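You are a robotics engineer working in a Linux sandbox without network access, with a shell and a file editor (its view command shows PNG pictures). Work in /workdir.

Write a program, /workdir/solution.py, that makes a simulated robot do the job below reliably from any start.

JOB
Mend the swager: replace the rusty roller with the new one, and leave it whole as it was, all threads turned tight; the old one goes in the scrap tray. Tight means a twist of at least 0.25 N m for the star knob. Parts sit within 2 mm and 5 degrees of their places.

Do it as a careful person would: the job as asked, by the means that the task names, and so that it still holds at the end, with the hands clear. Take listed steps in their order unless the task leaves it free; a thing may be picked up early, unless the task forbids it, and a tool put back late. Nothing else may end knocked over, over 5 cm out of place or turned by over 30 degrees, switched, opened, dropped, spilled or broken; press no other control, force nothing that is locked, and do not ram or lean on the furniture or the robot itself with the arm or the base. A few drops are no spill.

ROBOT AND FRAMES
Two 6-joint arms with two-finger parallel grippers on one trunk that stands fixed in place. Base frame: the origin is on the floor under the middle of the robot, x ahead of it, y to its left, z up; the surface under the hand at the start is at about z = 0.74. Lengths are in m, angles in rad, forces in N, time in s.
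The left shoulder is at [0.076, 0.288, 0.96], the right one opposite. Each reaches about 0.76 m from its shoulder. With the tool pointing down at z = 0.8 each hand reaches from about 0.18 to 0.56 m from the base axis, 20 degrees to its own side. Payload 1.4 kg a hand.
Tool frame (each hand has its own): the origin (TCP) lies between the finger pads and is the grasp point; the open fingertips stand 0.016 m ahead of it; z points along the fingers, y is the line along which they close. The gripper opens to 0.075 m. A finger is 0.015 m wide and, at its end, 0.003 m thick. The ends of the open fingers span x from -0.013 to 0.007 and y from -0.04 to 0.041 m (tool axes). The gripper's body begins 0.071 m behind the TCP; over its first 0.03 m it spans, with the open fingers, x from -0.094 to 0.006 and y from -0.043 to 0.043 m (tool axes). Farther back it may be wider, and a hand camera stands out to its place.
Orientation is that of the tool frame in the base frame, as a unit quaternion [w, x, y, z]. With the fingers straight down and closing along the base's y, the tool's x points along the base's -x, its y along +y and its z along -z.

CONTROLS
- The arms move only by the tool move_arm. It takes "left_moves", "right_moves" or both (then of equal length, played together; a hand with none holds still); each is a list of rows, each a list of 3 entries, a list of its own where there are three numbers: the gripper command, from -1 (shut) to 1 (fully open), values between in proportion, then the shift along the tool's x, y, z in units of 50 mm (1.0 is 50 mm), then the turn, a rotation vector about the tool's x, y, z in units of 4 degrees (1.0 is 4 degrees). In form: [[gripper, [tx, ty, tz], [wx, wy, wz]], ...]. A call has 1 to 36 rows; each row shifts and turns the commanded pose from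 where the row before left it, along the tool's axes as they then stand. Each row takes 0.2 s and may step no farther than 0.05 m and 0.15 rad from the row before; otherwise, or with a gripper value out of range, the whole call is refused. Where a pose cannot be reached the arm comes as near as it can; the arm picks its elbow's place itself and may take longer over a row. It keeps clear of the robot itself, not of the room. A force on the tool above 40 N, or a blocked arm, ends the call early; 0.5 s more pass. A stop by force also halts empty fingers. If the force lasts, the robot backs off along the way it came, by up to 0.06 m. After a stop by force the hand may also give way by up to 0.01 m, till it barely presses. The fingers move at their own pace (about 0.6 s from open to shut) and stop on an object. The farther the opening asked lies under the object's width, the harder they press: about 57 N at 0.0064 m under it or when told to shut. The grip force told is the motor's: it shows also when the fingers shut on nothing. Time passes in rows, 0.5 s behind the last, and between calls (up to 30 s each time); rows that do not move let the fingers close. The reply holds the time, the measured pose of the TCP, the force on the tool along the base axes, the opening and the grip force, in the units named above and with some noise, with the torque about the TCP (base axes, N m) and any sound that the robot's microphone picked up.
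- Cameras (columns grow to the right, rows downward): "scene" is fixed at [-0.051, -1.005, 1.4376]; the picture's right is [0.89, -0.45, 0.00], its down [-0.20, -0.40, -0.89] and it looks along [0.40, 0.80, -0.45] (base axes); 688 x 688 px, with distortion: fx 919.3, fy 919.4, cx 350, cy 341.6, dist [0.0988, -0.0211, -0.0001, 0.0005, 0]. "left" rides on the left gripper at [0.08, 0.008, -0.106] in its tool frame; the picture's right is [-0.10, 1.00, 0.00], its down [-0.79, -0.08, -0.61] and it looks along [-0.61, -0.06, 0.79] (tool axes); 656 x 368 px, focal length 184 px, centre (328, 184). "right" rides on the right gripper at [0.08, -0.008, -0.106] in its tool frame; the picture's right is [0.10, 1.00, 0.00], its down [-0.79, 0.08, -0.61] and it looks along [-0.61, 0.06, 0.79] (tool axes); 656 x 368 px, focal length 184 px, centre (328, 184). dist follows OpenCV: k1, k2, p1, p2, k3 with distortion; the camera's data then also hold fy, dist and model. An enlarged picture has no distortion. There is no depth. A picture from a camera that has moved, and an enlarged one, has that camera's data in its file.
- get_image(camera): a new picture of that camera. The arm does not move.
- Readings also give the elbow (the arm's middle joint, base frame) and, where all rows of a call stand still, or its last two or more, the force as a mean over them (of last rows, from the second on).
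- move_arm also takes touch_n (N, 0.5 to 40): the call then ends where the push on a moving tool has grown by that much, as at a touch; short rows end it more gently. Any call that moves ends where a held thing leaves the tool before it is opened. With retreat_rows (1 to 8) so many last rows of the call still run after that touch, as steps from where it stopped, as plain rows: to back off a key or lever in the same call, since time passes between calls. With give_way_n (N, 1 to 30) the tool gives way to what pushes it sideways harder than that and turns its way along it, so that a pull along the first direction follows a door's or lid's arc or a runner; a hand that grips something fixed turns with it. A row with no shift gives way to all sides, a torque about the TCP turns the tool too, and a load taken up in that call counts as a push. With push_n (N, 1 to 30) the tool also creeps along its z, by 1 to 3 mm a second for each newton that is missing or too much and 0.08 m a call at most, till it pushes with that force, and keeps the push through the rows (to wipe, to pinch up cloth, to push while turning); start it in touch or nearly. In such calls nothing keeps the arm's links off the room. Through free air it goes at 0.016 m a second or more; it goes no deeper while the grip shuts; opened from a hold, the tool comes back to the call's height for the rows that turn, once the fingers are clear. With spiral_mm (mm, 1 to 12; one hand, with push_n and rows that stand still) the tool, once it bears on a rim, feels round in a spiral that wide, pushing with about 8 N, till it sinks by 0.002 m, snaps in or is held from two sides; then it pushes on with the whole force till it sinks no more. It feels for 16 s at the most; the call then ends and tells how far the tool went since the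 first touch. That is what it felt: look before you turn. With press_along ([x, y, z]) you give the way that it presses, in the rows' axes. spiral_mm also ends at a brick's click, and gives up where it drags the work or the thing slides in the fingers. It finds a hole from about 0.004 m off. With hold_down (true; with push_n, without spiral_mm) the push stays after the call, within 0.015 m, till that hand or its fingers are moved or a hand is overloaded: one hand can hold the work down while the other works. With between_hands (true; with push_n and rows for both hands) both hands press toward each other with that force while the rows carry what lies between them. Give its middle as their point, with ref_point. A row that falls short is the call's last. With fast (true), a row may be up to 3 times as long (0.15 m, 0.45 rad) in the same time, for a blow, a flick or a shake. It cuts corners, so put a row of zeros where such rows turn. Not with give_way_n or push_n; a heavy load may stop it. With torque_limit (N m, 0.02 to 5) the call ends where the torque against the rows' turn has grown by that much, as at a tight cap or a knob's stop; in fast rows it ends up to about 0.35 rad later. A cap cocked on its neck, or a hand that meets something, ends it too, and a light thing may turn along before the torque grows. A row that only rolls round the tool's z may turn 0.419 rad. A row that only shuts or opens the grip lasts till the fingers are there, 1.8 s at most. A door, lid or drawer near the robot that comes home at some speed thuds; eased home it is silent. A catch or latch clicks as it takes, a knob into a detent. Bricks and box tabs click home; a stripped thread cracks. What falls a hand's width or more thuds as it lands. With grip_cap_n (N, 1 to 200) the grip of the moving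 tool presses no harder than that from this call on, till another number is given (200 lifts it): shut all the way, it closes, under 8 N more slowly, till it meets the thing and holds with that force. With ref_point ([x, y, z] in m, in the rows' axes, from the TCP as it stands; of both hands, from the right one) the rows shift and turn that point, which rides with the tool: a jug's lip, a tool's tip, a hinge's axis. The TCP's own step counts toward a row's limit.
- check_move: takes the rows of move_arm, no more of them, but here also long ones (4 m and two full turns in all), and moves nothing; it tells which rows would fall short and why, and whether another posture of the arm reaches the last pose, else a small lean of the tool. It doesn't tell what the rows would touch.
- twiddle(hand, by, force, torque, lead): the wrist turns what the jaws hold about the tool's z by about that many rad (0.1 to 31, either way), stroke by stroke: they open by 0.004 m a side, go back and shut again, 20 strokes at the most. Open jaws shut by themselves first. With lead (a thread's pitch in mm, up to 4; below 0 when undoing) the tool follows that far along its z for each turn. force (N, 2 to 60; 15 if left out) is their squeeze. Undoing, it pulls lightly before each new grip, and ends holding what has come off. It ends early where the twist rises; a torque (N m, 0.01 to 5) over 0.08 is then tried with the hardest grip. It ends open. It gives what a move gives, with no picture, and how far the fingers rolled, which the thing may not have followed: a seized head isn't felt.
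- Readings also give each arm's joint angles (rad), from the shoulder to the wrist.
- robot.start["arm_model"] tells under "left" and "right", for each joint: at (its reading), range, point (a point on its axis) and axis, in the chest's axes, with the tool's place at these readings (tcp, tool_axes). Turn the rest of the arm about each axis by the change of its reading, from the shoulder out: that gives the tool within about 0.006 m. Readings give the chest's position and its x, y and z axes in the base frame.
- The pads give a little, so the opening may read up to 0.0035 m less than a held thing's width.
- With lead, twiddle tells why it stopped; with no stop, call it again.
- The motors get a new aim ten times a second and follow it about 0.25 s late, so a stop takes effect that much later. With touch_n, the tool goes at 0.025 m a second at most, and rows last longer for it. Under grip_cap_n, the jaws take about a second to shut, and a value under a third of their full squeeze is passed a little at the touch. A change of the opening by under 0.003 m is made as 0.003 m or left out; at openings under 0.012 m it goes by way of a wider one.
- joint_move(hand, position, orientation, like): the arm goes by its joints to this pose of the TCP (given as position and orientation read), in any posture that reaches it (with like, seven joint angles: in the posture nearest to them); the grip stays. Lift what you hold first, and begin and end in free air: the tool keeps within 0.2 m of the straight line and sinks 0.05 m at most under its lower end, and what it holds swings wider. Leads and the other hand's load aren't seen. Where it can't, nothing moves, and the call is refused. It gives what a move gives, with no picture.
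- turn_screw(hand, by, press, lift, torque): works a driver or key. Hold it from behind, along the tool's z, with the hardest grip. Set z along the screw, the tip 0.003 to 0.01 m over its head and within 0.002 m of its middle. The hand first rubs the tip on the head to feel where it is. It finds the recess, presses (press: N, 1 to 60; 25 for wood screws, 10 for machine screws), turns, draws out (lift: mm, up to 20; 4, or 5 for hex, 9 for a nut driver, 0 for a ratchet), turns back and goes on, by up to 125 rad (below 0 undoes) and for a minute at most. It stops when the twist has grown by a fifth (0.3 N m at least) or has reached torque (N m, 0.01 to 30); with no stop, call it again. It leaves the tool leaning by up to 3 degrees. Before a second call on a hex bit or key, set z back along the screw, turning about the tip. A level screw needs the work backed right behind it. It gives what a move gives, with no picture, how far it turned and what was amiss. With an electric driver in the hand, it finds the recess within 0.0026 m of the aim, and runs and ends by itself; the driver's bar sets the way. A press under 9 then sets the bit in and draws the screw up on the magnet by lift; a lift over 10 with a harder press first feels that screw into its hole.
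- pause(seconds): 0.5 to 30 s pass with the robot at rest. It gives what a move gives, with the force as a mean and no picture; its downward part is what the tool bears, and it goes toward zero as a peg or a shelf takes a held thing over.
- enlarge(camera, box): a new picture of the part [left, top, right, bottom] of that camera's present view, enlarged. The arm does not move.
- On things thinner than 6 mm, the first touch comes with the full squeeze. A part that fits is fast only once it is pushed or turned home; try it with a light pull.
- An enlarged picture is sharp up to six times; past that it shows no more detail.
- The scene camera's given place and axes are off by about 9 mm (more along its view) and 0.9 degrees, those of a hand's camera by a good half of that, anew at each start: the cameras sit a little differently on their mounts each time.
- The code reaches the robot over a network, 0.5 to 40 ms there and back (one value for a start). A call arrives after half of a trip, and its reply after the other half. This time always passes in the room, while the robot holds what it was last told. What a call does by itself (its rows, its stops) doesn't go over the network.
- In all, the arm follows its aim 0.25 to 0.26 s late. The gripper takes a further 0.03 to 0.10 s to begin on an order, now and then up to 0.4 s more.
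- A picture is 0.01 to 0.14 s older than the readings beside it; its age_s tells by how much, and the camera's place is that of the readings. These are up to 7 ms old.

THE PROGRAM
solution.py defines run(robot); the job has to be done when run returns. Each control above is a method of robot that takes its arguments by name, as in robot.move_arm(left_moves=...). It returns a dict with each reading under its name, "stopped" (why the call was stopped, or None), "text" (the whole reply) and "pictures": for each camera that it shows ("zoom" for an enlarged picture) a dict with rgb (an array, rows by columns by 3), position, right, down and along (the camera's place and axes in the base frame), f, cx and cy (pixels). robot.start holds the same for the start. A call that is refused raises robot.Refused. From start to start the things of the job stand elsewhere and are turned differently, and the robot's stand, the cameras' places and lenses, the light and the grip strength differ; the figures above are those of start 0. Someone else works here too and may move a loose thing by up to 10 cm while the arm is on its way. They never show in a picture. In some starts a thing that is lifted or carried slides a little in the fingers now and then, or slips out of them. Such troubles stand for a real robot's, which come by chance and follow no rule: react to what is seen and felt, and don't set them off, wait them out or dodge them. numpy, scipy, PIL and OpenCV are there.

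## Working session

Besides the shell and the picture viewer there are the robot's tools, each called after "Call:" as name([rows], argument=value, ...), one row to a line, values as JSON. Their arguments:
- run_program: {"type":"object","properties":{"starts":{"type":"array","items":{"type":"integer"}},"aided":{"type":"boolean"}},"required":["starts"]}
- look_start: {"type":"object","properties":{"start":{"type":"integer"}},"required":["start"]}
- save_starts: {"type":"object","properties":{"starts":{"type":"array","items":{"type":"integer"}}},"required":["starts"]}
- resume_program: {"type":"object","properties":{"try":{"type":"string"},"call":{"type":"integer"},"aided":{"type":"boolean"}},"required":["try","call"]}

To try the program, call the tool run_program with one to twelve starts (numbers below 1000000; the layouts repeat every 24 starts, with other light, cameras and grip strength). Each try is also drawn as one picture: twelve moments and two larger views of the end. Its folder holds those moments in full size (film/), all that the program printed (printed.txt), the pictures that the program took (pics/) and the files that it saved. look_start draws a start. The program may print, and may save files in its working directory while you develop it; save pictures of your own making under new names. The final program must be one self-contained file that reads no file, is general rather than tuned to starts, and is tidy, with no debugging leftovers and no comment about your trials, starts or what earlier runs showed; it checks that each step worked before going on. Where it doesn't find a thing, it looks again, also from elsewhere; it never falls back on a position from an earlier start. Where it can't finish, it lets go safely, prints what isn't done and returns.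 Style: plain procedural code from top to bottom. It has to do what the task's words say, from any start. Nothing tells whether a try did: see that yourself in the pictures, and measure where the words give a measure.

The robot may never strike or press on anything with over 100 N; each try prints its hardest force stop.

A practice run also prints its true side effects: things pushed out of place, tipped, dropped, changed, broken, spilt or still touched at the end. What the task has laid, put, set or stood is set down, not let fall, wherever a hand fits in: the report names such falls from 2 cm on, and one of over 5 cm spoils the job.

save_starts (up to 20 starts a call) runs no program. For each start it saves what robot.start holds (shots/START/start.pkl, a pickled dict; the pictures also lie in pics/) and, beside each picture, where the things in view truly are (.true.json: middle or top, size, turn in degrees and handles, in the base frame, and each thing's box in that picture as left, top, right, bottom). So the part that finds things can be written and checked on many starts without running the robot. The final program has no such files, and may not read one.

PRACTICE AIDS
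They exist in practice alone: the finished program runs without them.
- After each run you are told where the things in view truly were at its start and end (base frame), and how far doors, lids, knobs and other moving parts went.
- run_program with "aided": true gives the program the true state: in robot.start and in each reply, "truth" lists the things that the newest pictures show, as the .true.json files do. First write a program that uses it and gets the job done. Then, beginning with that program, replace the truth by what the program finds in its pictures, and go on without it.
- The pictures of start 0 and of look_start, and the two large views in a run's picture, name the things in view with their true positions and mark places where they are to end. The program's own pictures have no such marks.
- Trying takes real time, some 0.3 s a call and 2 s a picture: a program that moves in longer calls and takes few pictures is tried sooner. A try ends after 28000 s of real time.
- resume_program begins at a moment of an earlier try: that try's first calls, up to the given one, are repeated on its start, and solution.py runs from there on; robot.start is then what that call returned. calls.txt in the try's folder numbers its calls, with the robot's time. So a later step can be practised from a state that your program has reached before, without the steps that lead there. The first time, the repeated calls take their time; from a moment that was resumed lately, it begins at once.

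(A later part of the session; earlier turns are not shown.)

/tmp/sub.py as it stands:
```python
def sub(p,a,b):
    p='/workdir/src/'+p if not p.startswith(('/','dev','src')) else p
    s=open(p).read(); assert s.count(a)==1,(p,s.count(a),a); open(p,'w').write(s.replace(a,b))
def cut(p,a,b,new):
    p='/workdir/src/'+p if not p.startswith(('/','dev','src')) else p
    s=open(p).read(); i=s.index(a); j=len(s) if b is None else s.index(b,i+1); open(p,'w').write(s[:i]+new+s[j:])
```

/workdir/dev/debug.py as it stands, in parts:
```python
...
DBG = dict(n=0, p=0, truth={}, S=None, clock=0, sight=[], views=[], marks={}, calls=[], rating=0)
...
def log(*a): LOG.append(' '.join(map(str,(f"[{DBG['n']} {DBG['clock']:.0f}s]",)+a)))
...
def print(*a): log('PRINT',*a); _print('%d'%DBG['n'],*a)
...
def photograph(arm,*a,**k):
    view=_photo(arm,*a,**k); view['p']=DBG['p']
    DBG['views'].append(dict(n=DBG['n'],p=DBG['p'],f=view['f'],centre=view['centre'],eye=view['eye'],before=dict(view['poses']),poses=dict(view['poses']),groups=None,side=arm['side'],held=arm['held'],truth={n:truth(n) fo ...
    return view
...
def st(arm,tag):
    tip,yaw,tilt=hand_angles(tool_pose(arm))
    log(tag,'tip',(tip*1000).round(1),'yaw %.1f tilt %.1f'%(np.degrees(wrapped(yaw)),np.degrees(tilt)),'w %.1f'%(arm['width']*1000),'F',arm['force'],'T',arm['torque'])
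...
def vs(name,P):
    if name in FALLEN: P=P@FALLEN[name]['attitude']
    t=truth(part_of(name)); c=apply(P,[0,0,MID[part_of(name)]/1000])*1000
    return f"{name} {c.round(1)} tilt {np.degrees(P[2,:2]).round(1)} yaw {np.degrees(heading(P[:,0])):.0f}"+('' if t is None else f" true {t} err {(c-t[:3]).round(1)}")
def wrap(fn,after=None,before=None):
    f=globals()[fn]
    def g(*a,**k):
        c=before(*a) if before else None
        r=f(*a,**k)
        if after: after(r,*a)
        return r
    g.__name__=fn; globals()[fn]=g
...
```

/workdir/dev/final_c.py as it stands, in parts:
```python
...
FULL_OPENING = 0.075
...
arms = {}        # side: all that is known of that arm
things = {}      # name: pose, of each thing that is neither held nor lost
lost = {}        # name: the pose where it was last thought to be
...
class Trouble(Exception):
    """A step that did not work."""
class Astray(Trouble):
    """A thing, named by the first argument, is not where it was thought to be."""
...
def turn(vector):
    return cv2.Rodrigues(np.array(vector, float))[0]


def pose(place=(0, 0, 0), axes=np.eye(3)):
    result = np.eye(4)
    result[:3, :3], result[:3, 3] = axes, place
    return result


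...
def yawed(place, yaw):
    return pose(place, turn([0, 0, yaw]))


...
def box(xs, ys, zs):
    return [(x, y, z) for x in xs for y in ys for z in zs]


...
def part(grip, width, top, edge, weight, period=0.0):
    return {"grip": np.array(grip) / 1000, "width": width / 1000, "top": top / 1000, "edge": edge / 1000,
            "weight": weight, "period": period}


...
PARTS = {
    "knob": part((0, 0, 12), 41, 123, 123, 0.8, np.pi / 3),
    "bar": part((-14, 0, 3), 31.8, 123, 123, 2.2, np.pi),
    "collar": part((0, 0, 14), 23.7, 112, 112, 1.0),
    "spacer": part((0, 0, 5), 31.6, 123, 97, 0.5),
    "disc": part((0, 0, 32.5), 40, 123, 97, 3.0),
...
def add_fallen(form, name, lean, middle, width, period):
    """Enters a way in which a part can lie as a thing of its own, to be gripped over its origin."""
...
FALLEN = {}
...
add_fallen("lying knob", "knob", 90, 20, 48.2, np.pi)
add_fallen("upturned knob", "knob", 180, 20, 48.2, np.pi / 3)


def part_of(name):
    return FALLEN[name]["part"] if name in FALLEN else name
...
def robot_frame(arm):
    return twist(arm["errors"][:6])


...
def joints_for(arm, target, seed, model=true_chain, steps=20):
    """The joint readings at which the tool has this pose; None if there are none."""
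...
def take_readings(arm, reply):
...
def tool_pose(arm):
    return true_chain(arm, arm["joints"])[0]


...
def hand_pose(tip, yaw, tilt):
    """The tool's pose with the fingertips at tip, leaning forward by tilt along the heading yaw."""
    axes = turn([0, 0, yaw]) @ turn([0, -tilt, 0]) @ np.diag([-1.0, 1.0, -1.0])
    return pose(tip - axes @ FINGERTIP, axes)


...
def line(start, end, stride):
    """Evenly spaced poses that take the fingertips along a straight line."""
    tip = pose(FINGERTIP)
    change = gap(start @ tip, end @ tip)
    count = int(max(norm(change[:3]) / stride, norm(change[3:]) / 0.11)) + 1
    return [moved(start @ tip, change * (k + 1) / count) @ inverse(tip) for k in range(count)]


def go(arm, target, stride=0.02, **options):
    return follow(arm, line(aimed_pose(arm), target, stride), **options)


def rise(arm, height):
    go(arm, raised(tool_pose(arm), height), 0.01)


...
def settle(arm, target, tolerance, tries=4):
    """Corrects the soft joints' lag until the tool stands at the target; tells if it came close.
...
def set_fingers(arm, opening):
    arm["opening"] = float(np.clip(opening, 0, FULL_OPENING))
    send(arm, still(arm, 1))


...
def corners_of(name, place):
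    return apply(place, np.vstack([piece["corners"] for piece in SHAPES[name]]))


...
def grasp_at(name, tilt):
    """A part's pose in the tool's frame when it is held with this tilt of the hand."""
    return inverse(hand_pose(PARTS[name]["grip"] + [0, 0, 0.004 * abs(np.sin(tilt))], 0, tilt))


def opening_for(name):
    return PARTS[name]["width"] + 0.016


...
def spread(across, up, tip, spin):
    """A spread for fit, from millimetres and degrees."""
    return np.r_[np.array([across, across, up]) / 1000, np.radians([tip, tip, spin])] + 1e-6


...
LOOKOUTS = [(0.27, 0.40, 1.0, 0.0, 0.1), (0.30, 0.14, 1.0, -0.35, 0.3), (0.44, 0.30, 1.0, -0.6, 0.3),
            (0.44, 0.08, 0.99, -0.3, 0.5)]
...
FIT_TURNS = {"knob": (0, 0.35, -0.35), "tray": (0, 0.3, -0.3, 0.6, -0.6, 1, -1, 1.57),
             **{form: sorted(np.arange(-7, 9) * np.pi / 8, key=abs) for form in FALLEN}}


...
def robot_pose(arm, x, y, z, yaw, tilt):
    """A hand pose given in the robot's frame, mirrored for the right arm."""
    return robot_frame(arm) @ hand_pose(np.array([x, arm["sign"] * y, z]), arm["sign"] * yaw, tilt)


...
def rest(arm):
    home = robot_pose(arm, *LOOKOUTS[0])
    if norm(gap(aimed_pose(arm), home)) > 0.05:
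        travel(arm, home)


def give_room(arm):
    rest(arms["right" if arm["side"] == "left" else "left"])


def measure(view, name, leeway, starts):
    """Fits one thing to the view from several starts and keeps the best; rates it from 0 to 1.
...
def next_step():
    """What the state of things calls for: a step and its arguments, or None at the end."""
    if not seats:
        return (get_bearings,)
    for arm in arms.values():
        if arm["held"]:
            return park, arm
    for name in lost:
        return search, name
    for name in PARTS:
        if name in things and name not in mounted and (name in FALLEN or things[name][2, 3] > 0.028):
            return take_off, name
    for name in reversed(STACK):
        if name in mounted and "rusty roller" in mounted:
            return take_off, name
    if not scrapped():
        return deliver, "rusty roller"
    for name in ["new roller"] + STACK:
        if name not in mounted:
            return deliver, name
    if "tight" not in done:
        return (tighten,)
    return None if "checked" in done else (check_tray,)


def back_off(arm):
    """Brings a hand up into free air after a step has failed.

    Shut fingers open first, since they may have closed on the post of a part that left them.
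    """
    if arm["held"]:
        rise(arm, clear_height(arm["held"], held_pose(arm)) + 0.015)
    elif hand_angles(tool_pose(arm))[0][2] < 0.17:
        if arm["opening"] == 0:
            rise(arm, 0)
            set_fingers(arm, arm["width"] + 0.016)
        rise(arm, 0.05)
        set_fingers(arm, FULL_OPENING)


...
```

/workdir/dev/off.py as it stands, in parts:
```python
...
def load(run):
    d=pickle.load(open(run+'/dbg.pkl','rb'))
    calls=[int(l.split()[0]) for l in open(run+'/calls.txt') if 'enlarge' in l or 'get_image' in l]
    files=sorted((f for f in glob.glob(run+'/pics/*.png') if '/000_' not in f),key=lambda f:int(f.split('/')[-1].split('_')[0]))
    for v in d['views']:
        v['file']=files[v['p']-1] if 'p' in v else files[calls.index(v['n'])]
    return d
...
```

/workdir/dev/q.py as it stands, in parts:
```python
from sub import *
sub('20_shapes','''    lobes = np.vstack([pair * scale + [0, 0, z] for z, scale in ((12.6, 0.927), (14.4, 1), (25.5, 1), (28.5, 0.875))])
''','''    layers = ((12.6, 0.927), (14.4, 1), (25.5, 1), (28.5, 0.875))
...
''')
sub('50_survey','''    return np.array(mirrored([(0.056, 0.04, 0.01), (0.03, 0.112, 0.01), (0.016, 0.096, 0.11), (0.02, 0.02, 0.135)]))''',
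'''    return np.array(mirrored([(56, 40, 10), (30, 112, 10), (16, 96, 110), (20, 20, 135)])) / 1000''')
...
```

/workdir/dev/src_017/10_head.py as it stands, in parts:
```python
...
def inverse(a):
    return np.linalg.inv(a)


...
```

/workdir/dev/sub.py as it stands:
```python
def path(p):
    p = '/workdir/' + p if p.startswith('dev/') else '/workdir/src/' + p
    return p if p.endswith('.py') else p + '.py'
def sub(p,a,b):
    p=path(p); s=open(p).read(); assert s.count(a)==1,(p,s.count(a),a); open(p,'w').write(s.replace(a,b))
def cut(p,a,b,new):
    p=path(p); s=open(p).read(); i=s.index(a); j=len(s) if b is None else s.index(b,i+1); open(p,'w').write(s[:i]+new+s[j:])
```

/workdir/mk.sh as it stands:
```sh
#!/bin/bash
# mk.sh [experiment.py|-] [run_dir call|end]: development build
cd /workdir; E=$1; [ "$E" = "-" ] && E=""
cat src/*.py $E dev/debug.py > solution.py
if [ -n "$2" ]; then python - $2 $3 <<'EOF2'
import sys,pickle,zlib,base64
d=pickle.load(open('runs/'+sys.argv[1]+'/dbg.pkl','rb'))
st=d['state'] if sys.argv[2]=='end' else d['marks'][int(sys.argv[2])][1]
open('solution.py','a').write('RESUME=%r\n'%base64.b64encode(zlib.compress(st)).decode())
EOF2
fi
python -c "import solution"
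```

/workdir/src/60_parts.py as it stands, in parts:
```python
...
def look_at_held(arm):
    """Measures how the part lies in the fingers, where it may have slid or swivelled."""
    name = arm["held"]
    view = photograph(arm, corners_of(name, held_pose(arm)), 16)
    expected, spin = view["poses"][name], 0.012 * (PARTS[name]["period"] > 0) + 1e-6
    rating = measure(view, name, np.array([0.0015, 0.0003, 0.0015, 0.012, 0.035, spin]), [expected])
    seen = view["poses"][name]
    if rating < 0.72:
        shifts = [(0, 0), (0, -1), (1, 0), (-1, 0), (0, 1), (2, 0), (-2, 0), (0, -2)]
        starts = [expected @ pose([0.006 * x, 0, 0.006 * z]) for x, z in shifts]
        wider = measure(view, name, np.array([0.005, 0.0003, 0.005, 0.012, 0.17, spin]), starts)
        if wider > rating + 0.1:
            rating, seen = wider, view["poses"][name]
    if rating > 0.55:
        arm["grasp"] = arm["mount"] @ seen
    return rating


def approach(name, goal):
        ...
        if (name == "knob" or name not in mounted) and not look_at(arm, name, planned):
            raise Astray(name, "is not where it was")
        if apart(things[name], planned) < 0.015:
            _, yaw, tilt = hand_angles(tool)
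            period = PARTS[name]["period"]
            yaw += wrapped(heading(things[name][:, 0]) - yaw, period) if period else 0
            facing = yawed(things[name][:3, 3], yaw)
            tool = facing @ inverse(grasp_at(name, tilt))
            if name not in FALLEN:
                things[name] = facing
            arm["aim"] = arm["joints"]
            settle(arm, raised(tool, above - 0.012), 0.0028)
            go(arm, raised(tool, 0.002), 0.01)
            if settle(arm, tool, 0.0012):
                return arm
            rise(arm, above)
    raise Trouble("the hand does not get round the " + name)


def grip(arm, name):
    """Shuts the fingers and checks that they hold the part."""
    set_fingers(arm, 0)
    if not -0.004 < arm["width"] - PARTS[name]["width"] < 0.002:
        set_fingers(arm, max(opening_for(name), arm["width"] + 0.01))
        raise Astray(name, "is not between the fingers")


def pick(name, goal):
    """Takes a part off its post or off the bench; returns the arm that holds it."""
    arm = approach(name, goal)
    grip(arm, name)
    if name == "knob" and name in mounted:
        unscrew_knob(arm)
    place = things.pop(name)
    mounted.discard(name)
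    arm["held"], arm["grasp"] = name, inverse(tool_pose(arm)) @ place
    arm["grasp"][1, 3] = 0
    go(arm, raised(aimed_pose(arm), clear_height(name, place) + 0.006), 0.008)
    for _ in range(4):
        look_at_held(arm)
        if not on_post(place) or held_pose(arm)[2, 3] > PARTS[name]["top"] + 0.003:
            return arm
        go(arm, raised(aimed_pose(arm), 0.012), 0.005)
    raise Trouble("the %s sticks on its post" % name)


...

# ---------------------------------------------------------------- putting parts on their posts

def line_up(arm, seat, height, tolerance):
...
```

```bash
cd /workdir && mkdir -p dev/src_c && cp src/*.py dev/src_c/ && cd dev && python - <<'E'
from sub import *
sub('20_shapes','''add_fallen("upturned knob", "knob", 180, 20, 48.2, np.pi / 3)
''','''add_fallen("upturned knob", "knob", 180, 20, 48.2, np.pi / 3)
add_fallen("upturned disc", "disc", 180, 4, 10, 0)
BY_THE_BORE = ("upturned disc",)  # too wide for the fingers, which spread inside it instead
''')
sub('35_plan','''    return PARTS[name]["width"] + 0.016
''','''    return 0 if name in BY_THE_BORE else PARTS[name]["width"] + 0.016
''')
sub('35_plan','''    if name in FALLEN:
        return sorted((0.3''','''    if name in FALLEN and name not in BY_THE_BORE:
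        return sorted((0.3''')
sub('50_survey','''key=abs) for form in FALLEN}}''','''key=abs)
                for form in FALLEN if PARTS[form]["period"]}}''')
sub('50_survey','''def give_room(arm):
    rest(arms["right" if arm["side"] == "left" else "left"])
''','''def partner(arm):
    return arms["right" if arm["side"] == "left" else "left"]


def give_room(arm):
    rest(partner(arm))
''')
sub('30_arm','''        name = arm["held"]
        if name and (arm["width"] < 0.7 * PARTS[name]["width"] or "left the tool" in (reply["stopped"] or "")):
''','''        name, left = arm["held"], "left the tool" in (reply["stopped"] or "")
        if name and (left or abs(arm["width"] - PARTS[name]["width"]) > max(0.3 * PARTS[name]["width"], 0.007)):
''')
cut('60_parts','def grip(','def pick(','''def grip(arm, name):
    """Shuts the fingers, or spreads them in a bore, and checks that they hold the part."""
    inside = name in BY_THE_BORE
    set_fingers(arm, 0.03 * inside)
    if not -0.004 < arm["width"] - PARTS[name]["width"] < (0.004 if inside else 0.002):
        set_fingers(arm, max(opening_for(name), arm["width"] + 0.01))
        raise Astray(name, "is not between the fingers")


''')
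sub('60_parts','''# ---------------------------------------------------------------- putting parts on their posts
''','''# ---------------------------------------------------------------- turning the disc over

def edgewise(arm):
    """Where the disc changes hands: on edge in front of the robot, with its top toward this arm."""
    axes = turn([0, 0, arm["sign"] * np.pi / 2]) @ turn([0, np.pi / 2, 0]) @ turn([0, 0, -1.1 * arm["sign"]])
    return robot_frame(arm) @ pose([0.38, 0, 1.0], axes) @ pose([0, 0, -0.0215])


def take_hub(arm):
    """Closes in on the disc that the other hand holds out; tells whether its hub is then gripped."""
    disc, grasp = edgewise(arm), grasp_at("disc", 0.35)
    set_fingers(arm, FULL_OPENING)
    for distance in (0.07, 0.03, 0.01):
        tool = disc @ pose([0, 0, distance]) @ inverse(grasp)
        go(arm, tool)
        settle(arm, tool, 0.003)
        view = photograph(arm, corners_of("disc", disc), 12 + 400 * distance)
        view["poses"]["disc"] = inverse(view["eye"]) @ disc
        starts = [view["poses"]["disc"] @ pose(shift) for shift in box(*[(0, -0.012, 0.012)] * 3)]
        if measure(view, "disc", spread(8, 8, 3, 0), starts) < 0.55:
            return False
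        disc = view["eye"] @ view["poses"]["disc"]
    settle(arm, disc @ inverse(grasp), 0.0015)
    set_fingers(arm, 0)
    arm["grasp"] = grasp
    return abs(arm["width"] - PARTS["disc"]["width"]) < 0.004


def turn_disc_over():
    """Lifts the upturned disc by its bore and passes it, hub first, to the other hand."""
    giver = pick("upturned disc", None)
    rise(giver, 0.2)
    tool = edgewise(giver) @ inverse(giver["grasp"])
    go(giver, tool)
    settle(giver, tool, 0.003)
    taken = take_hub(partner(giver))
    empty = giver if taken else partner(giver)
    empty["held"], partner(empty)["held"] = None, "disc" if taken else "upturned disc"
    set_fingers(empty, 0 if taken else FULL_OPENING)
    go(empty, tool_pose(empty) @ pose([0, 0, -0.06]), 0.01)
    for arm in (empty, partner(empty)):
        go(arm, robot_pose(arm, *LOOKOUTS[0]))
    if not taken:
        raise Trouble("the disc does not change hands")
    look_at_held(partner(giver))


# ---------------------------------------------------------------- putting parts on their posts
''')
sub('90_run','''    for name in PARTS:
        if name in things and name not in mounted''','''    if "upturned disc" in things:
        return (turn_disc_over,)
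    for name in PARTS:
        if name in things and name not in mounted''')
sub('90_run','''    Shut fingers open first, since they may have closed on the post of a part that left them.
''','''    Shut fingers open first, since they may have closed on the post of a part that left them.
    Fingers that cannot open are in a bore; they shut again, so as not to lift that part.
''')
sub('90_run','''            set_fingers(arm, arm["width"] + 0.016)
''','''            set_fingers(arm, arm["width"] + 0.016)
        if arm["width"] < min(arm["opening"] - 0.005, 0.018):
            set_fingers(arm, 0)
''')
E
cd /workdir && cat >> dev/debug.py <<'E'
if 'take_hub' in globals():
    wrap('take_hub',lambda r,arm: st(arm,'take_hub %s'%r))
    wrap('measure',lambda r,view,name,*a: 'disc' in name and log('measure',name,'%.2f'%r,vs(name,view['eye']@view['poses'][name])))
    wrap('grip',lambda r,arm,name: st(arm,'gripped '+name))
E
./mk.sh - && cat lg.sh
```

```text
#!/bin/bash
# lg.sh run from to : compact log between two call numbers
awk -v a=$2 -v b=$3 '{n=substr($1,2)+0} /^\[/{k=(n>=a&&n<=b)} k' runs/$1/log.txt | grep -v "${4:-xxxx}" | sed 's/ left \[[^]]*\]$//; s/tilt \[0. 0.\]//; s/  */ /g; s/\[ /[/g; s/ \]/]/g' | cut -c1-${5:-170}
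```

Call:
run_program(starts=[304], aided=true)

```text
start 304: the program ran to its end; ended at 829 s after 558 calls; force stops 0; side effects: none; picture: runs/051_start304/film.png
truly, at the start (base frame, m): new roller middle [0.605, 0.223, 0.752], turned 51.0 degrees; black roller middle [0.48, 0.022, 0.792], turned -90.0 degrees; beading disc middle [0.48, 0.1, 0.801], turned -90.0 degrees; ring spacer middle [0.48, 0.1, 0.83], turned -90.0 degrees; bronze collar middle [0.48, 0.178, 0.82], turned -90.0 degrees; bronze collar middle [0.48, 0.022, 0.82], turned -90.0 degrees; bridge bar middle [0.48, 0.1, 0.843], turned -90.0 degrees; star knob middle [0.48, 0.1, 0.862], turned -90.0 degrees; rusty roller middle [0.48, 0.178, 0.792], turned -90.0 degrees; scrap tray top [0.372, -0.201, 0.744], turned -78.0 degrees; scrap tray middle [0.372, -0.201, 0.752], turned -78.0 degrees
truly, at the end (base frame, m): new roller middle [0.48, 0.178, 0.792], turned 42.0 degrees; black roller middle [0.48, 0.022, 0.792], turned -90.0 degrees; beading disc middle [0.48, 0.1, 0.801], turned -94.0 degrees; ring spacer middle [0.48, 0.1, 0.83], turned -91.0 degrees; bronze collar middle [0.48, 0.178, 0.82], turned -90.0 degrees; bronze collar middle [0.48, 0.022, 0.82], turned -90.0 degrees; bridge bar middle [0.48, 0.1, 0.843], turned -90.0 degrees; star knob middle [0.48, 0.1, 0.862], turned 142.0 degrees; rusty roller middle [0.372, -0.199, 0.756], turned -139.0 degrees; scrap tray top [0.372, -0.201, 0.744], turned -78.0 degrees; scrap tray middle [0.372, -0.201, 0.752], turned -78.0 degrees
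558 The swager is mended.
```

```bash
cd /workdir && grep -n "==" runs/051_start304/log.txt | head -14; cat > dev/x_flip.py <<'E'

_run0 = run
def run(robot):
    def fresh(robot, side, _n=globals()['new_arm']):
        arm = _n(robot, side)
        if side == 'right':
            for a in arms.values():
                take_readings(a, robot.start); a['aim'] = a['joints']; a['opening'] = a['width']; a['held'] = None; a['lead'] = np.zeros(6)
            for name in ('disc', 'bar', 'collar', 'spacer', 'knob'):
                lost[name] = things.pop(name)
        return arm
    globals()['new_arm'] = fresh
    _run0(robot)
E
python - <<'E'
import pickle
d=pickle.load(open('/workdir/runs/051_start304/dbg.pkl','rb'))
print([(k,v[0]) for k,v in d['marks'].items()][:12])
E
```

```text
1:[0 0s] == get_bearings 
4:[16 15s] == search tray
6:[18 15s] == search new roller
16:[32 22s] == take_off knob
66:[144 252s] == take_off bar
78:[162 274s] == take_off collar
90:[181 296s] == take_off spacer
102:[203 322s] == take_off disc
117:[221 344s] == deliver rusty roller
130:[237 365s] == deliver new roller
138:[249 381s] == line up new roller
147:[269 399s] == deliver disc
157:[279 411s] == line up disc
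163:[284 413s] == line up disc
[(0, 'get_bearings '), (16, 'search tray'), (18, 'search new roller'), (32, 'take_off knob'), (144, 'take_off bar'), (162, 'take_off collar'), (181, 'take_off spacer'), (203, 'take_off disc'), (221, 'deliver rusty roller'), (237, 'deliver new roller'), (249, 'line up new roller'), (269, 'deliver disc')]
```

```bash
cd /workdir && cat > dev/x_flip.py <<'E'

_run0 = run
def run(robot):
    def fresh(robot, side, _n=globals()['new_arm']):
        a = _n(robot, side)
        take_readings(a, robot.start); a['aim'] = a['joints']; a['opening'] = a['width']; a['held'] = None; a['lead'] = np.zeros(6)
        if side == 'right':
            for name in ('disc', 'bar', 'collar', 'spacer', 'knob'):
                lost[name] = things.pop(name)
        return a
    globals()['new_arm'] = fresh
    _next = next_step
    def stop():
        if 'disc' in things and DBG.get('turned'): return None
        s = _next()
        if s and s[0].__name__ == 'turn_disc_over': DBG['turned'] = True
        return s
    globals()['next_step'] = stop
    _run0(robot)
E
./mk.sh dev/x_flip.py 051_start304 221
```

```text
(no output)
```

Call:
resume_program(try="050_start304", call=229, aided=true)

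```text
start 304: the program ran to its end; ended at 632 s after 224 calls; force stops 0; side effects: none; picture: runs/052_start304/film.png
truly, at the start (base frame, m): new roller middle [0.605, 0.223, 0.752], turned 51.0 degrees; black roller middle [0.48, 0.022, 0.792], turned -90.0 degrees; beading disc middle [0.48, 0.1, 0.801], turned -90.0 degrees; ring spacer middle [0.48, 0.1, 0.83], turned -90.0 degrees; bronze collar middle [0.48, 0.178, 0.82], turned -90.0 degrees; bronze collar middle [0.48, 0.022, 0.82], turned -90.0 degrees; bridge bar middle [0.48, 0.1, 0.843], turned -90.0 degrees; star knob middle [0.48, 0.1, 0.862], turned -90.0 degrees; rusty roller middle [0.48, 0.178, 0.792], turned -90.0 degrees; scrap tray top [0.372, -0.201, 0.744], turned -78.0 degrees; scrap tray middle [0.372, -0.201, 0.752], turned -78.0 degrees
truly, at the end (base frame, m): new roller middle [0.605, 0.223, 0.752], turned 51.0 degrees; black roller middle [0.48, 0.022, 0.792], turned -90.0 degrees; beading disc middle [0.38, 0.295, 0.761], turned -159.0 degrees; ring spacer middle [0.303, 0.375, 0.747], turned 4.0 degrees; bronze collar middle [0.48, 0.397, 0.756], turned -62.0 degrees; bronze collar middle [0.48, 0.022, 0.82], turned -90.0 degrees; bridge bar middle [0.441, 0.456, 0.745], turned 23.0 degrees; star knob middle [0.281, 0.452, 0.754], turned 7.0 degrees; rusty roller middle [0.48, 0.178, 0.792], turned -90.0 degrees; scrap tray top [0.372, -0.201, 0.744], turned -78.0 degrees; scrap tray middle [0.372, -0.201, 0.752], turned -78.0 degrees
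257 A step failed: the spacer was not found.
285 The upturned disc is not between the fingers.
299 The upturned disc is not between the fingers.
315 A step failed: a pose is out of reach.
339 A step failed: a pose is out of reach.
362 A step failed: a pose is out of reach.
384 A step failed: a pose is out of reach.
408 A step failed: a pose is out of reach.
431 A step failed: a pose is out of reach.
445 Not done: the new roller is not on the swager; the disc is not on the swager; the spacer is not on the swager; the collar is not on the swager; the bar is not on the swager; the knob is not on the swager; the rusty roller is not in the tray; the knob is not tightened.
```

```bash
cd /workdir && ./lg.sh 052_start304 221 345 "sight" 190 | grep -v "look_at 0.00" | head -90
```

```text
[221 0s] == search disc
[223 0s] measure disc 0.31 disc [268.6 87.8 29.4] tilt [-0.1 0.] yaw 72 true [-158, 147, 22, -151, 179] err [426.6 -59.2 7.4]
[224 0s] measure upturned disc 0.22 upturned disc [266.3 103. 17.7] tilt [0.1 0.4] yaw 162 true [-158, 147, 22, -150, 180] err [424.3 -44. -4.3]
[226 0s] measure disc 0.68 disc [-156.4 127.8 39.8] tilt [-1.9 0.3] yaw 57 true [-158, 147, 22, -150, 180] err [1.6 -19.2 17.8]
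[226 0s] look_at 0.68 0.68 disc [-156.9 127.3 39.9] yaw 57 true [-158, 147, 22, -150, 180] err [1.1 -19.7 17.9]
[227 0s] measure upturned disc 0.91 upturned disc [-150.7 150.7 16.5] tilt [0.5 -0.5] yaw 147 true [-158, 147, 21, -150, 180] err [7.3 3.7 -4.5]
[227 0s] look_at 0.91 0.91 upturned disc [-150.9 150.7 16.5] tilt [-0. 0.] yaw 147 true [-158, 147, 21, -150, 180] err [7.1 3.7 -4.5]
[227 0s] == search bar
[231 0s] look_at 0.92 0.94 bar [-33.6 350.7 0.1] yaw 24 true [-39, 356, 5, 23, 0] err [5.4 -5.3 -4.9]
[231 0s] == search collar
[233 0s] look_at 0.97 1.00 collar [0.4 299. 18.] yaw 53 true [0, 297, 16, -62, 0] err [0.4 2. 2.]
[234 0s] look_at 0.72 0.74 lying collar [4. 303.6 11.3] tilt [-0. 57.3] yaw 143 true [0, 297, 16, -62, 0] err [4. 6.6 -4.7]
[234 0s] == search spacer
[237 358s] went left sag [1.2 -0.2 -1.1]
[239 360s] went right sag [0.3 -0.3 -0.2]
[241 363s] went left sag [-2.4 1.1 2.1]
[243 366s] went left sag [0.8 -0.6 -1.]
[244 369s] went right sag [-3.1 0.2 -2.2]
[246 372s] went right sag [2.9 -0.7 1.5]
[247 374s] went left sag [0.4 1.5 0.5]
[249 377s] went left sag [2.9 -1.6 0.9]
[250 379s] went right sag [-3.2 0.9 2.7]
[252 382s] went right sag [6.5 1.3 -2.8]
[253 385s] went left sag [-3. 3. -0.2]
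[255 389s] went left sag [2.5 0.4 -1.8]
[256 392s] went right sag [-4.5 -2. -1.5]
[257 392s] PRINT A step failed: the spacer was not found.
[257 392s] == search spacer
[260 396s] went right sag [1.3 0.1 -1.8]
[261 398s] went left sag [0.3 -0.5 0.]
[263 399s] went right sag [-1.2 0.9 -0.3]
[265 402s] went left sag [-1.9 -0.4 1.]
[267 405s] went left sag [0.2 0.4 2.4]
[268 408s] went right sag [-1.3 -1.7 1.6]
[270 408s] look_at 1.00 1.00 spacer [-173.8 280.9 1.5] yaw 65 true [-177, 275, 7, 4, 0] err [3.2 5.9 -5.5]
[271 408s] == search knob
[273 408s] look_at 0.86 0.86 knob [-197.4 360.3 9.1] yaw 37 true [-199, 352, 14, 7, 0] err [1.6 8.3 -4.9]
[276 408s] look_at 0.70 0.87 upturned knob [-197.3 360.2 19.9] tilt [-0. 0.] yaw 97 true [-199, 352, 14, 7, 0] err [1.7 8.2 5.9]
[276 408s] == turn_disc_over 
[277 414s] went right sag [-0.6 1.7 -1.3]
[278 417s] went left sag [1.2 -0.2 0.5]
[280 417s] measure upturned disc 0.99 upturned disc [-158.9 149.3 21.4] tilt [1.7 -0.] yaw 147 true [-158, 147, 21, -150, 180] err [-0.9 2.3 0.4]
[280 417s] look_at 0.98 0.99 upturned disc [-159.4 149.7 21.4] tilt [-0. 0.] yaw 147 true [-158, 147, 21, -150, 180] err [-1.4 2.7 0.4]
[283 420s] approached left tip [-160.4 149.5 34.9] yaw -17.7 tilt 11.7 w 0.0 F [0.6 -0.3 1.5] T [-0.01 0.01 -0.01]
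[285 431s] PRINT The upturned disc is not between the fingers.
[288 435s] == search disc
[290 435s] measure disc 0.75 disc [-159.5 151.1 26.1] tilt [-6.7 -1.] yaw 151 true [-157, 147, 21, -151, 180] err [-2.5 4.1 5.1]
[290 435s] look_at 0.74 0.75 disc [-157.1 150.2 26.2] yaw 151 true [-157, 147, 21, -151, 180] err [-0.1 3.2 5.2]
[291 435s] measure upturned disc 1.00 upturned disc [-157.7 150.4 21.9] tilt [0.1 2.1] yaw -118 true [-157, 147, 21, -151, 180] err [-0.7 3.4 0.9]
[291 435s] look_at 0.99 1.00 upturned disc [-158.4 150.7 22.] tilt [-0. 0.] yaw -118 true [-157, 147, 21, -151, 180] err [-1.4 3.7 1.]
[291 435s] == turn_disc_over 
[292 437s] went left sag [2.1 -0.4 3.8]
[294 437s] measure upturned disc 0.96 upturned disc [-157.8 150.2 21.5] tilt [0.1 1.4] yaw -118 true [-157, 147, 21, -151, 180] err [-0.8 3.2 0.5]
[294 437s] look_at 0.96 0.96 upturned disc [-158.3 150.5 21.5] tilt [-0. 0.] yaw -118 true [-157, 147, 21, -151, 180] err [-1.3 3.5 0.5]
[297 440s] approached left tip [-158.9 150.3 34.3] yaw -13.5 tilt 11.2 w 0.0 F [-1.4 0.9 1.4] T [-0.03 0.06 -0.04]
[299 451s] PRINT The upturned disc is not between the fingers.
[302 455s] == search disc
[304 455s] measure disc 0.76 disc [-159.5 151.6 25.7] tilt [-6.6 -1.3] yaw 153 true [-158, 147, 21, -151, 180] err [-1.5 4.6 4.7]
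[304 455s] look_at 0.75 0.76 disc [-157.1 150.9 25.8] yaw 153 true [-158, 147, 21, -151, 180] err [0.9 3.9 4.8]
[305 455s] measure upturned disc 1.00 upturned disc [-157.8 151. 21.6] tilt [0. 2.2] yaw -117 true [-158, 147, 21, -151, 180] err [0.2 4. 0.6]
[305 455s] look_at 0.99 1.00 upturned disc [-158.6 151.4 21.6] tilt [-0. 0.] yaw -117 true [-158, 147, 21, -151, 180] err [-0.6 4.4 0.6]
[305 455s] == turn_disc_over 
[306 456s] went left sag [1.3 -0.7 1.7]
[308 456s] measure upturned disc 0.85 upturned disc [-157.9 151.1 21.2] tilt [-0.2 0.7] yaw -117 true [-158, 147, 21, -151, 180] err [0.1 4.1 0.2]
[308 456s] look_at 0.84 0.85 upturned disc [-158.1 151.2 21.2] tilt [-0. 0.] yaw -117 true [-158, 147, 21, -151, 180] err [-0.1 4.2 0.2]
[311 459s] approached left tip [-158.7 151.2 34.4] yaw -11.9 tilt 11.5 w 0.0 F [-0.7 -0.3 0.3] T [-0.03 -0.01 0.01]
[312 465s] gripped upturned disc tip [-158.5 150.9 34.9] yaw -11.9 tilt 11.7 w 6.4 F [-0.4 -1.3 3.8] T [0.03 -0.07 0.]
[314 466s] measure upturned disc 0.92 upturned disc [-159.1 151.4 43.7] tilt [-0.2 0.7] yaw -117 true [-159, 148, 43, -151, 180] err [-0.1 3.4 0.7]
[314 466s] held 0.92 moved [-0.1 0. -0.5] upturned disc [-159.1 151.4 43.7] tilt [-0.2 0.7] yaw -117 true [-159, 148, 43, -151, 180] err [-0.1 3.4 0.7]
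[314 466s] lifted, sag [-1. 0.1 -3.1] F [-0.1 0. -3.9]
[315 471s] PRINT A step failed: a pose is out of reach.
[316 473s] == park 
[317 476s] carried left sag [-0.9 0.4 2.2]
[322 480s] release tip [-98. 200.6 34.7] yaw -0.6 tilt 12.4 w 6.5 F [-0.8 0.3 5.3] T [-0.02 0.14 -0.03]
[325 484s] let go, lag [-2.9 1.2 -6.4]
[325 484s] == search disc
[327 484s] measure disc 0.66 disc [-99.7 200.9 26.6] tilt [-7.2 -0.3] yaw 175 true [-97, 196, 21, -139, 180] err [-2.7 4.9 5.6]
[327 484s] look_at 0.65 0.66 disc [-97. 200.8 26.8] yaw 175 true [-97, 196, 21, -139, 180] err [-0. 4.8 5.8]
[328 484s] measure upturned disc 0.86 upturned disc [-97.8 200.8 21.6] tilt [-0.5 0.6] yaw -95 true [-97, 196, 21, -139, 180] err [-0.8 4.8 0.6]
[328 484s] look_at 0.85 0.86 upturned disc [-98. 201. 21.6] tilt [-0. 0.] yaw -95 true [-97, 196, 21, -139, 180] err [-1. 5. 0.6]
[328 484s] == turn_disc_over 
[329 485s] went left sag [0.6 0.3 1.9]
[331 485s] measure upturned disc 0.92 upturned disc [-98. 200. 21.7] tilt [-0.3 0.3] yaw -95 true [-97, 196, 21, -139, 180] err [-1. 4. 0.7]
[331 485s] look_at 0.92 0.92 upturned disc [-98.1 200.1 21.7] tilt [-0. 0.] yaw -95 true [-97, 196, 21, -139, 180] err [-1.1 4.1 0.7]
[335 489s] approached left tip [-98.4 200.5 35.] yaw -4.8 tilt 17.1 w 0.0 F [-0.3 0. 0.2] T [0. -0.01 0.03]
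[336 495s] gripped upturned disc tip [-97.7 200.1 35.] yaw -4.8 tilt 17.2 w 6.7 F [1. -0.1 1.1] T [-0.08 0.07 0.]
[338 496s] measure upturned disc 0.96 upturned disc [-100.6 199.7 44.4] tilt [-0.5 0.4] yaw -95 true [-100, 197, 44, -141, 180] err [-0.6 2.7 0.4]
[338 496s] held 0.96 moved [0.1 -0.3 -0.4] upturned disc [-100.6 199.7 44.4] tilt [-0.5 0.4] yaw -95 true [-100, 197, 44, -141, 180] err [-0.6 2.7 0.4]
[338 496s] lifted, sag [-2. -1. -3.] F [-0.6 -0.1 -2.7]
[339 501s] PRINT A step failed: a pose is out of reach.
```

View /workdir/runs/052_start304/film.png

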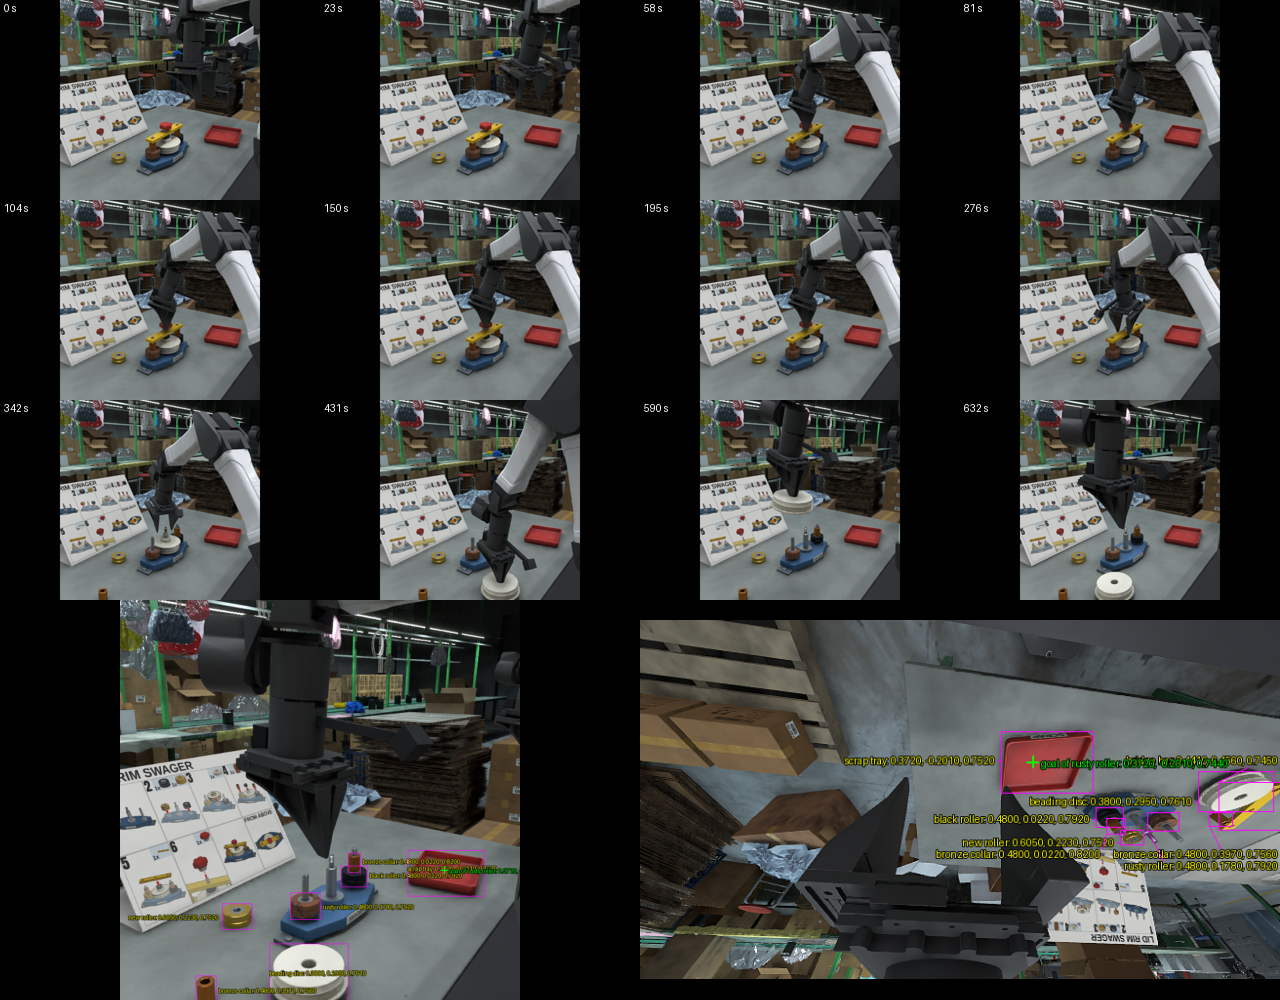

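```bash
cd /workdir && cat > dev/reach_ho.py <<'E'
import sys,pickle,types,glob
import numpy as np
S=types.ModuleType('S'); exec(''.join(open(f).read() for f in sorted(glob.glob('/workdir/src/*.py'))),S.__dict__)
np.set_printoptions(precision=2,suppress=True,linewidth=200)
d=pickle.loads(pickle.load(open('/workdir/runs/052_start304/dbg.pkl','rb'))['state'])
for side in ('left','right'):
    arm=d['arms'][side]; print(side,arm['errors'][6:18])
    start=S.robot_pose(arm,0.32,0.25,0.99,-0.3,0.2)
    for spin in (1.1,1.3,1.57):
      for x in (0.38,0.42):
        F=S.robot_frame(arm)@S.pose([x,0,1.0],S.turn([0,0,arm['sign']*np.pi/2])@S.turn([0,np.pi/2,0])@S.turn([0,0,-spin*arm['sign']]))
        T=F@S.hand_pose(np.array([0,0,0.014]),0,0.2)
        j=S.joints_for(arm,start,arm['joints']); s=''
        for P in S.line(start,T,0.02):
            k=S.joints_for(arm,P,j); s+='.' if k is not None else 'X'; j=j if k is None else k
        print(spin,x,s,j,S.joints_for(arm,T,[0.3,0.3,2.3,-0.6,0.6,1.5*arm['sign']],steps=60))
E
python dev/reach_ho.py
```

```text
left [-0.01 -0.    0.    0.04  0.03  0.01  0.   -0.01 -0.01 -0.05 -0.15 -0.  ]
1.1 0.38 ................ [ 0.31  0.35  2.35 -0.99  0.45  1.85] [ 0.31  0.35  2.35 -0.99  0.45  1.85]
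1.1 0.42 ................ [ 0.28  0.45  2.18 -0.91  0.42  1.84] [ 0.28  0.45  2.18 -0.91  0.42  1.84]
1.3 0.38 ................ [ 0.31  0.36  2.36 -1.1   0.46  1.73] [ 0.31  0.36  2.36 -1.1   0.46  1.73]
1.3 0.42 ................ [ 0.28  0.47  2.18 -1.02  0.43  1.72] [ 0.28  0.47  2.18 -1.02  0.43  1.72]
1.57 0.38 ............... [ 0.31  0.39  2.36 -1.24  0.46  1.56] [ 0.31  0.39  2.36 -1.24  0.46  1.56]
1.57 0.42 ............... [ 0.28  0.49  2.19 -1.17  0.43  1.56] [ 0.28  0.49  2.19 -1.17  0.43  1.56]
right [ 0.01 -0.01 -0.01 -0.04  0.03 -0.02  0.    0.01  0.    0.01  0.    0.  ]
1.1 0.38 ................ [ 0.28  0.36  2.37 -0.9   0.45  1.88] None
1.1 0.42 ................ [ 0.25  0.46  2.2  -0.81  0.42  1.86] None
1.3 0.38 ................ [ 0.28  0.38  2.38 -1.    0.46  1.76] [ 0.28  0.38  2.38 -1.    0.46  1.76]
1.3 0.42 ................ [ 0.25  0.48  2.2  -0.92  0.43  1.75] [ 0.25  0.48  2.2  -0.92  0.43  1.75]
1.57 0.38 ............... [ 0.28  0.4   2.38 -1.14  0.47  1.59] [ 0.28  0.4   2.38 -1.14  0.47  1.59]
1.57 0.42 ............... [ 0.25  0.5   2.21 -1.07  0.44  1.59] [ 0.25  0.5   2.21 -1.07  0.44  1.59]
```

```bash
cd /workdir/dev && python - <<'E'
from sub import *
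sub('20_shapes','180, 4, 10, 0)','180, 4, 6.5, 0)')
sub('60_parts','''            if name not in FALLEN:
                things[name] = facing''','''            if name not in FALLEN or not period:
                things[name] = facing''')
sub('60_parts','-1.1 * arm["sign"]','-1.3 * arm["sign"]')
sub('dev/x_flip',"""            for name in ('disc', 'bar', 'collar', 'spacer', 'knob'):
                lost[name] = things.pop(name)
""","""            lost['disc'] = things.pop('disc')
            things.update(bar=yawed([-.039,.356,0],0.4), collar=pose([0,.297,0]), spacer=pose([-.177,.275,0]), knob=yawed([-.199,.352,0],0.12))
""")
E
cd .. && ./mk.sh dev/x_flip.py 051_start304 221
```

```text
(no output)
```

Call:
resume_program(try="050_start304", call=229, aided=true)

```text
start 304: the program ran to its end; ended at 468 s after 75 calls; force stops 0; side effects: none; picture: runs/053_start304/film.png
truly, at the start (base frame, m): new roller middle [0.605, 0.223, 0.752], turned 51.0 degrees; black roller middle [0.48, 0.022, 0.792], turned -90.0 degrees; beading disc middle [0.48, 0.1, 0.801], turned -90.0 degrees; ring spacer middle [0.48, 0.1, 0.83], turned -90.0 degrees; bronze collar middle [0.48, 0.178, 0.82], turned -90.0 degrees; bronze collar middle [0.48, 0.022, 0.82], turned -90.0 degrees; bridge bar middle [0.48, 0.1, 0.843], turned -90.0 degrees; star knob middle [0.48, 0.1, 0.862], turned -90.0 degrees; rusty roller middle [0.48, 0.178, 0.792], turned -90.0 degrees; scrap tray top [0.372, -0.201, 0.744], turned -78.0 degrees; scrap tray middle [0.372, -0.201, 0.752], turned -78.0 degrees
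truly, at the end (base frame, m): new roller middle [0.605, 0.223, 0.752], turned 51.0 degrees; black roller middle [0.48, 0.022, 0.792], turned -90.0 degrees; beading disc middle [0.323, 0.154, 0.761], turned -168.0 degrees; bronze collar middle [0.48, 0.397, 0.756], turned -62.0 degrees; bronze collar middle [0.48, 0.022, 0.82], turned -90.0 degrees; bridge bar middle [0.441, 0.456, 0.745], turned 23.0 degrees; rusty roller middle [0.48, 0.178, 0.792], turned -90.0 degrees; scrap tray top [0.372, -0.201, 0.744], turned -78.0 degrees; scrap tray middle [0.372, -0.201, 0.752], turned -78.0 degrees
247 A step failed: the disc does not change hands.
296 Not done: the new roller is not on the swager; the disc is not on the swager; the spacer is not on the swager; the collar is not on the swager; the bar is not on the swager; the knob is not on the swager; the rusty roller is not in the tray; the knob is not tightened.
```

```bash
cd /workdir && ./lg.sh 053_start304 228 345 "sight" 190 | grep -v "look_at 0.00" | head -60; ls runs/053_start304/pics | grep png | head -40 | tr '\n' ' '
```

```text
[228 356s] went left sag [0.2 -1.5 1.5]
[230 356s] measure upturned disc 0.99 upturned disc [-158.7 150.6 21.9] tilt [1.8 0.3] yaw 168 true [-158, 147, 21, -150, 180] err [-0.7 3.6 0.9]
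[230 356s] look_at 0.98 0.99 upturned disc [-159.3 150.8 22.] tilt [-0. 0.] yaw 168 true [-158, 147, 21, -150, 180] err [-1.3 3.8 1.]
[234 360s] approached left tip [-159.4 150.9 35.1] yaw -12.1 tilt 11.5 w 0.0 F [0.2 1.3 0.9] T [-0.01 -0.03 -0.02]
[235 366s] gripped upturned disc tip [-159.1 150.8 35.6] yaw -12.1 tilt 11.3 w 7.0 F [-0.5 0.2 0.8] T [0.01 -0.1 0.]
[237 367s] measure upturned disc 0.92 upturned disc [-157.5 150.6 44.3] tilt [0.2 -0.5] yaw 78 true [-157, 147, 44, -150, 180] err [-0.5 3.6 0.3]
[237 367s] held 0.92 moved [0.4 -0.5 0.6] upturned disc [-157.5 150.6 44.3] tilt [0.2 -0.5] yaw 78 true [-157, 147, 44, -150, 180] err [-0.5 3.6 0.3]
[237 367s] lifted, sag [1.4 -0.2 -2.7] F [-0.9 1.3 -2.8]
[243 382s] measure disc 0.55 disc [-87.1 -102.1 256.6] tilt [-16.1 55.] yaw 1 true [-94, -108, 258, 180, 90] err [6.9 5.9 -1.4]
[243 382s] take_hub False tip [-111.8 -177.5 260.2] yaw -88.4 tilt -69.6 w 75.0 F [-0.4 -0.1 -0.4] T [-0.01 0.01 -0.02]
[247 394s] PRINT A step failed: the disc does not change hands.
[248 396s] == park 
[249 399s] carried left sag [-1.6 -0.1 2.9]
[253 403s] release tip [-79.7 219.3 35.8] yaw 2.5 tilt 12.1 w 7.3 F [0.3 -0.1 1.7] T [-0.08 0.03 -0.03]
[256 406s] let go, lag [-4.8 0. -7.7]
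[256 406s] == search disc
[258 406s] measure disc 0.78 disc [-82.3 219.9 26.8] tilt [-7. -0.5] yaw 178 true [-80, 216, 21, -135, 180] err [-2.3 3.9 5.8]
[258 406s] look_at 0.77 0.78 disc [-79.6 220. 27.] yaw 178 true [-80, 216, 21, -135, 180] err [0.4 4. 6.]
[259 406s] measure upturned disc 0.85 upturned disc [-80.2 219.8 21.6] tilt [-0.6 0.7] yaw -92 true [-80, 216, 21, -135, 180] err [-0.2 3.8 0.6]
[259 406s] look_at 0.84 0.85 upturned disc [-80.5 220.1 21.6] tilt [-0. 0.] yaw -92 true [-80, 216, 21, -135, 180] err [-0.5 4.1 0.6]
[259 406s] == turn_disc_over 
[260 407s] went left sag [0.7 0.2 1.5]
[262 407s] measure upturned disc 0.93 upturned disc [-80.4 219.8 21.6] tilt [-0.4 0.3] yaw -92 true [-80, 216, 21, -135, 180] err [-0.4 3.8 0.6]
[262 407s] look_at 0.93 0.93 upturned disc [-80.5 219.9 21.6] tilt [-0. 0.] yaw -92 true [-80, 216, 21, -135, 180] err [-0.5 3.9 0.6]
[267 412s] approached left tip [-81. 219.8 35.1] yaw -2.1 tilt 16.9 w 0.0 F [-0.5 -0.1 0.9] T [0.04 -0.02 -0.01]
[268 418s] gripped upturned disc tip [-79.6 219.4 35.1] yaw -2.1 tilt 17.1 w 6.9 F [-1.7 0.5 2.] T [-0.02 0.03 0.]
[270 419s] measure upturned disc 0.95 upturned disc [-82.1 220. 43.9] tilt [0.5 -0.4] yaw 88 true [-82, 216, 43, -135, 180] err [-0.1 4. 0.9]
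[270 419s] held 0.95 moved [0.4 -0.1 0.3] upturned disc [-82.1 220. 43.9] tilt [0.5 -0.4] yaw 88 true [-82, 216, 43, -135, 180] err [-0.1 4. 0.9]
[270 419s] lifted, sag [-0.8 -0.1 -3.6] F [-0.4 -0.4 -3.8]
[275 433s] measure disc 0.59 disc [-86.8 -103.6 257.1] tilt [-15.1 55.3] yaw 1 true [-94, -110, 258, -179, 91] err [7.2 6.4 -0.9]
[277 435s] measure disc 0.95 disc [-86.6 -102.9 257.9] tilt [-15.1 55.3] yaw 1 true [-94, -110, 258, -179, 91] err [7.4 7.1 -0.1]
[279 436s] measure disc 0.93 disc [-86.8 -102.5 258.3] tilt [-15.1 55.2] yaw 1 true [-94, -110, 257, -179, 91] err [7.2 7.5 1.3]
[281 439s] take_hub True tip [-85.5 -114.6 258.1] yaw -94.5 tilt -75.2 w 38.7 F [-1.1 -0.6 -0.9] T [0.09 -0.03 -0.02]
[286 451s] measure disc 0.93 disc [-218.7 -494.7 246.7] tilt [-14.2 -0.3] yaw 1 true [-226, -499, 245, 132, 14] err [7.3 4.3 1.7]
[286 451s] held 0.93 moved [-1.2 0.3 -0.] disc [-218.7 -494.7 246.7] tilt [-14.2 -0.3] yaw 1 true [-226, -499, 245, 132, 14] err [7.3 4.3 1.7]
[286 451s] == park 
[287 457s] carried right sag [0.9 -0.4 3.6]
[289 457s] measure disc 0.93 disc [-158.8 59.5 75.2] tilt [0.2 -0.6] yaw 60 true [-156, 54, 66, -169, 1] err [-2.8 5.5 9.2]
[289 457s] held 0.93 moved [-0.1 0.1 0.1] disc [-158.8 59.5 75.2] tilt [0.2 -0.6] yaw 60 true [-156, 54, 66, -169, 1] err [-2.8 5.5 9.2]
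[291 460s] release tip [-159.2 61.3 43.1] yaw 60.0 tilt 20.4 w 38.7 F [0. 0.3 1.4] T [-0.07 0.13 0.01]
[294 463s] let go, lag [-1.8 -3.6 -13.1]
[295 463s] measure disc 0.98 disc [-160.1 59.9 30.3] tilt [0.1 0.5] yaw 60 true [-157, 54, 21, -168, 0] err [-3.1 5.9 9.3]
[295 463s] look_at 0.97 0.98 disc [-160.2 60.1 30.3] yaw 60 true [-157, 54, 21, -168, 0] err [-3.2 6.1 9.3]
[296 468s] went right sag [-0.3 -0.8 -2.3]
[296 468s] PRINT Not done: the new roller is not on the swager; the disc is not on the swager; the spacer is not on the swager; the collar is not on the swager; the bar is not on the swager;
[296 468s] real time 137 cpu 6
270_left.png 271_zoom.png 272_zoom.png 273_right.png 274_zoom.png 275_zoom.png 277_left.png 278_zoom.png 285_zoom.png 292_zoom.png 300_left.png 307_left.png 308_zoom.png 309_zoom.png 311_left.png 312_zoom.png 321_zoom.png 326_zoom.png 328_zoom.png 330_zoom.png 338_zoom.png 340_right.png 341_zoom.png 347_zoom.png 
```

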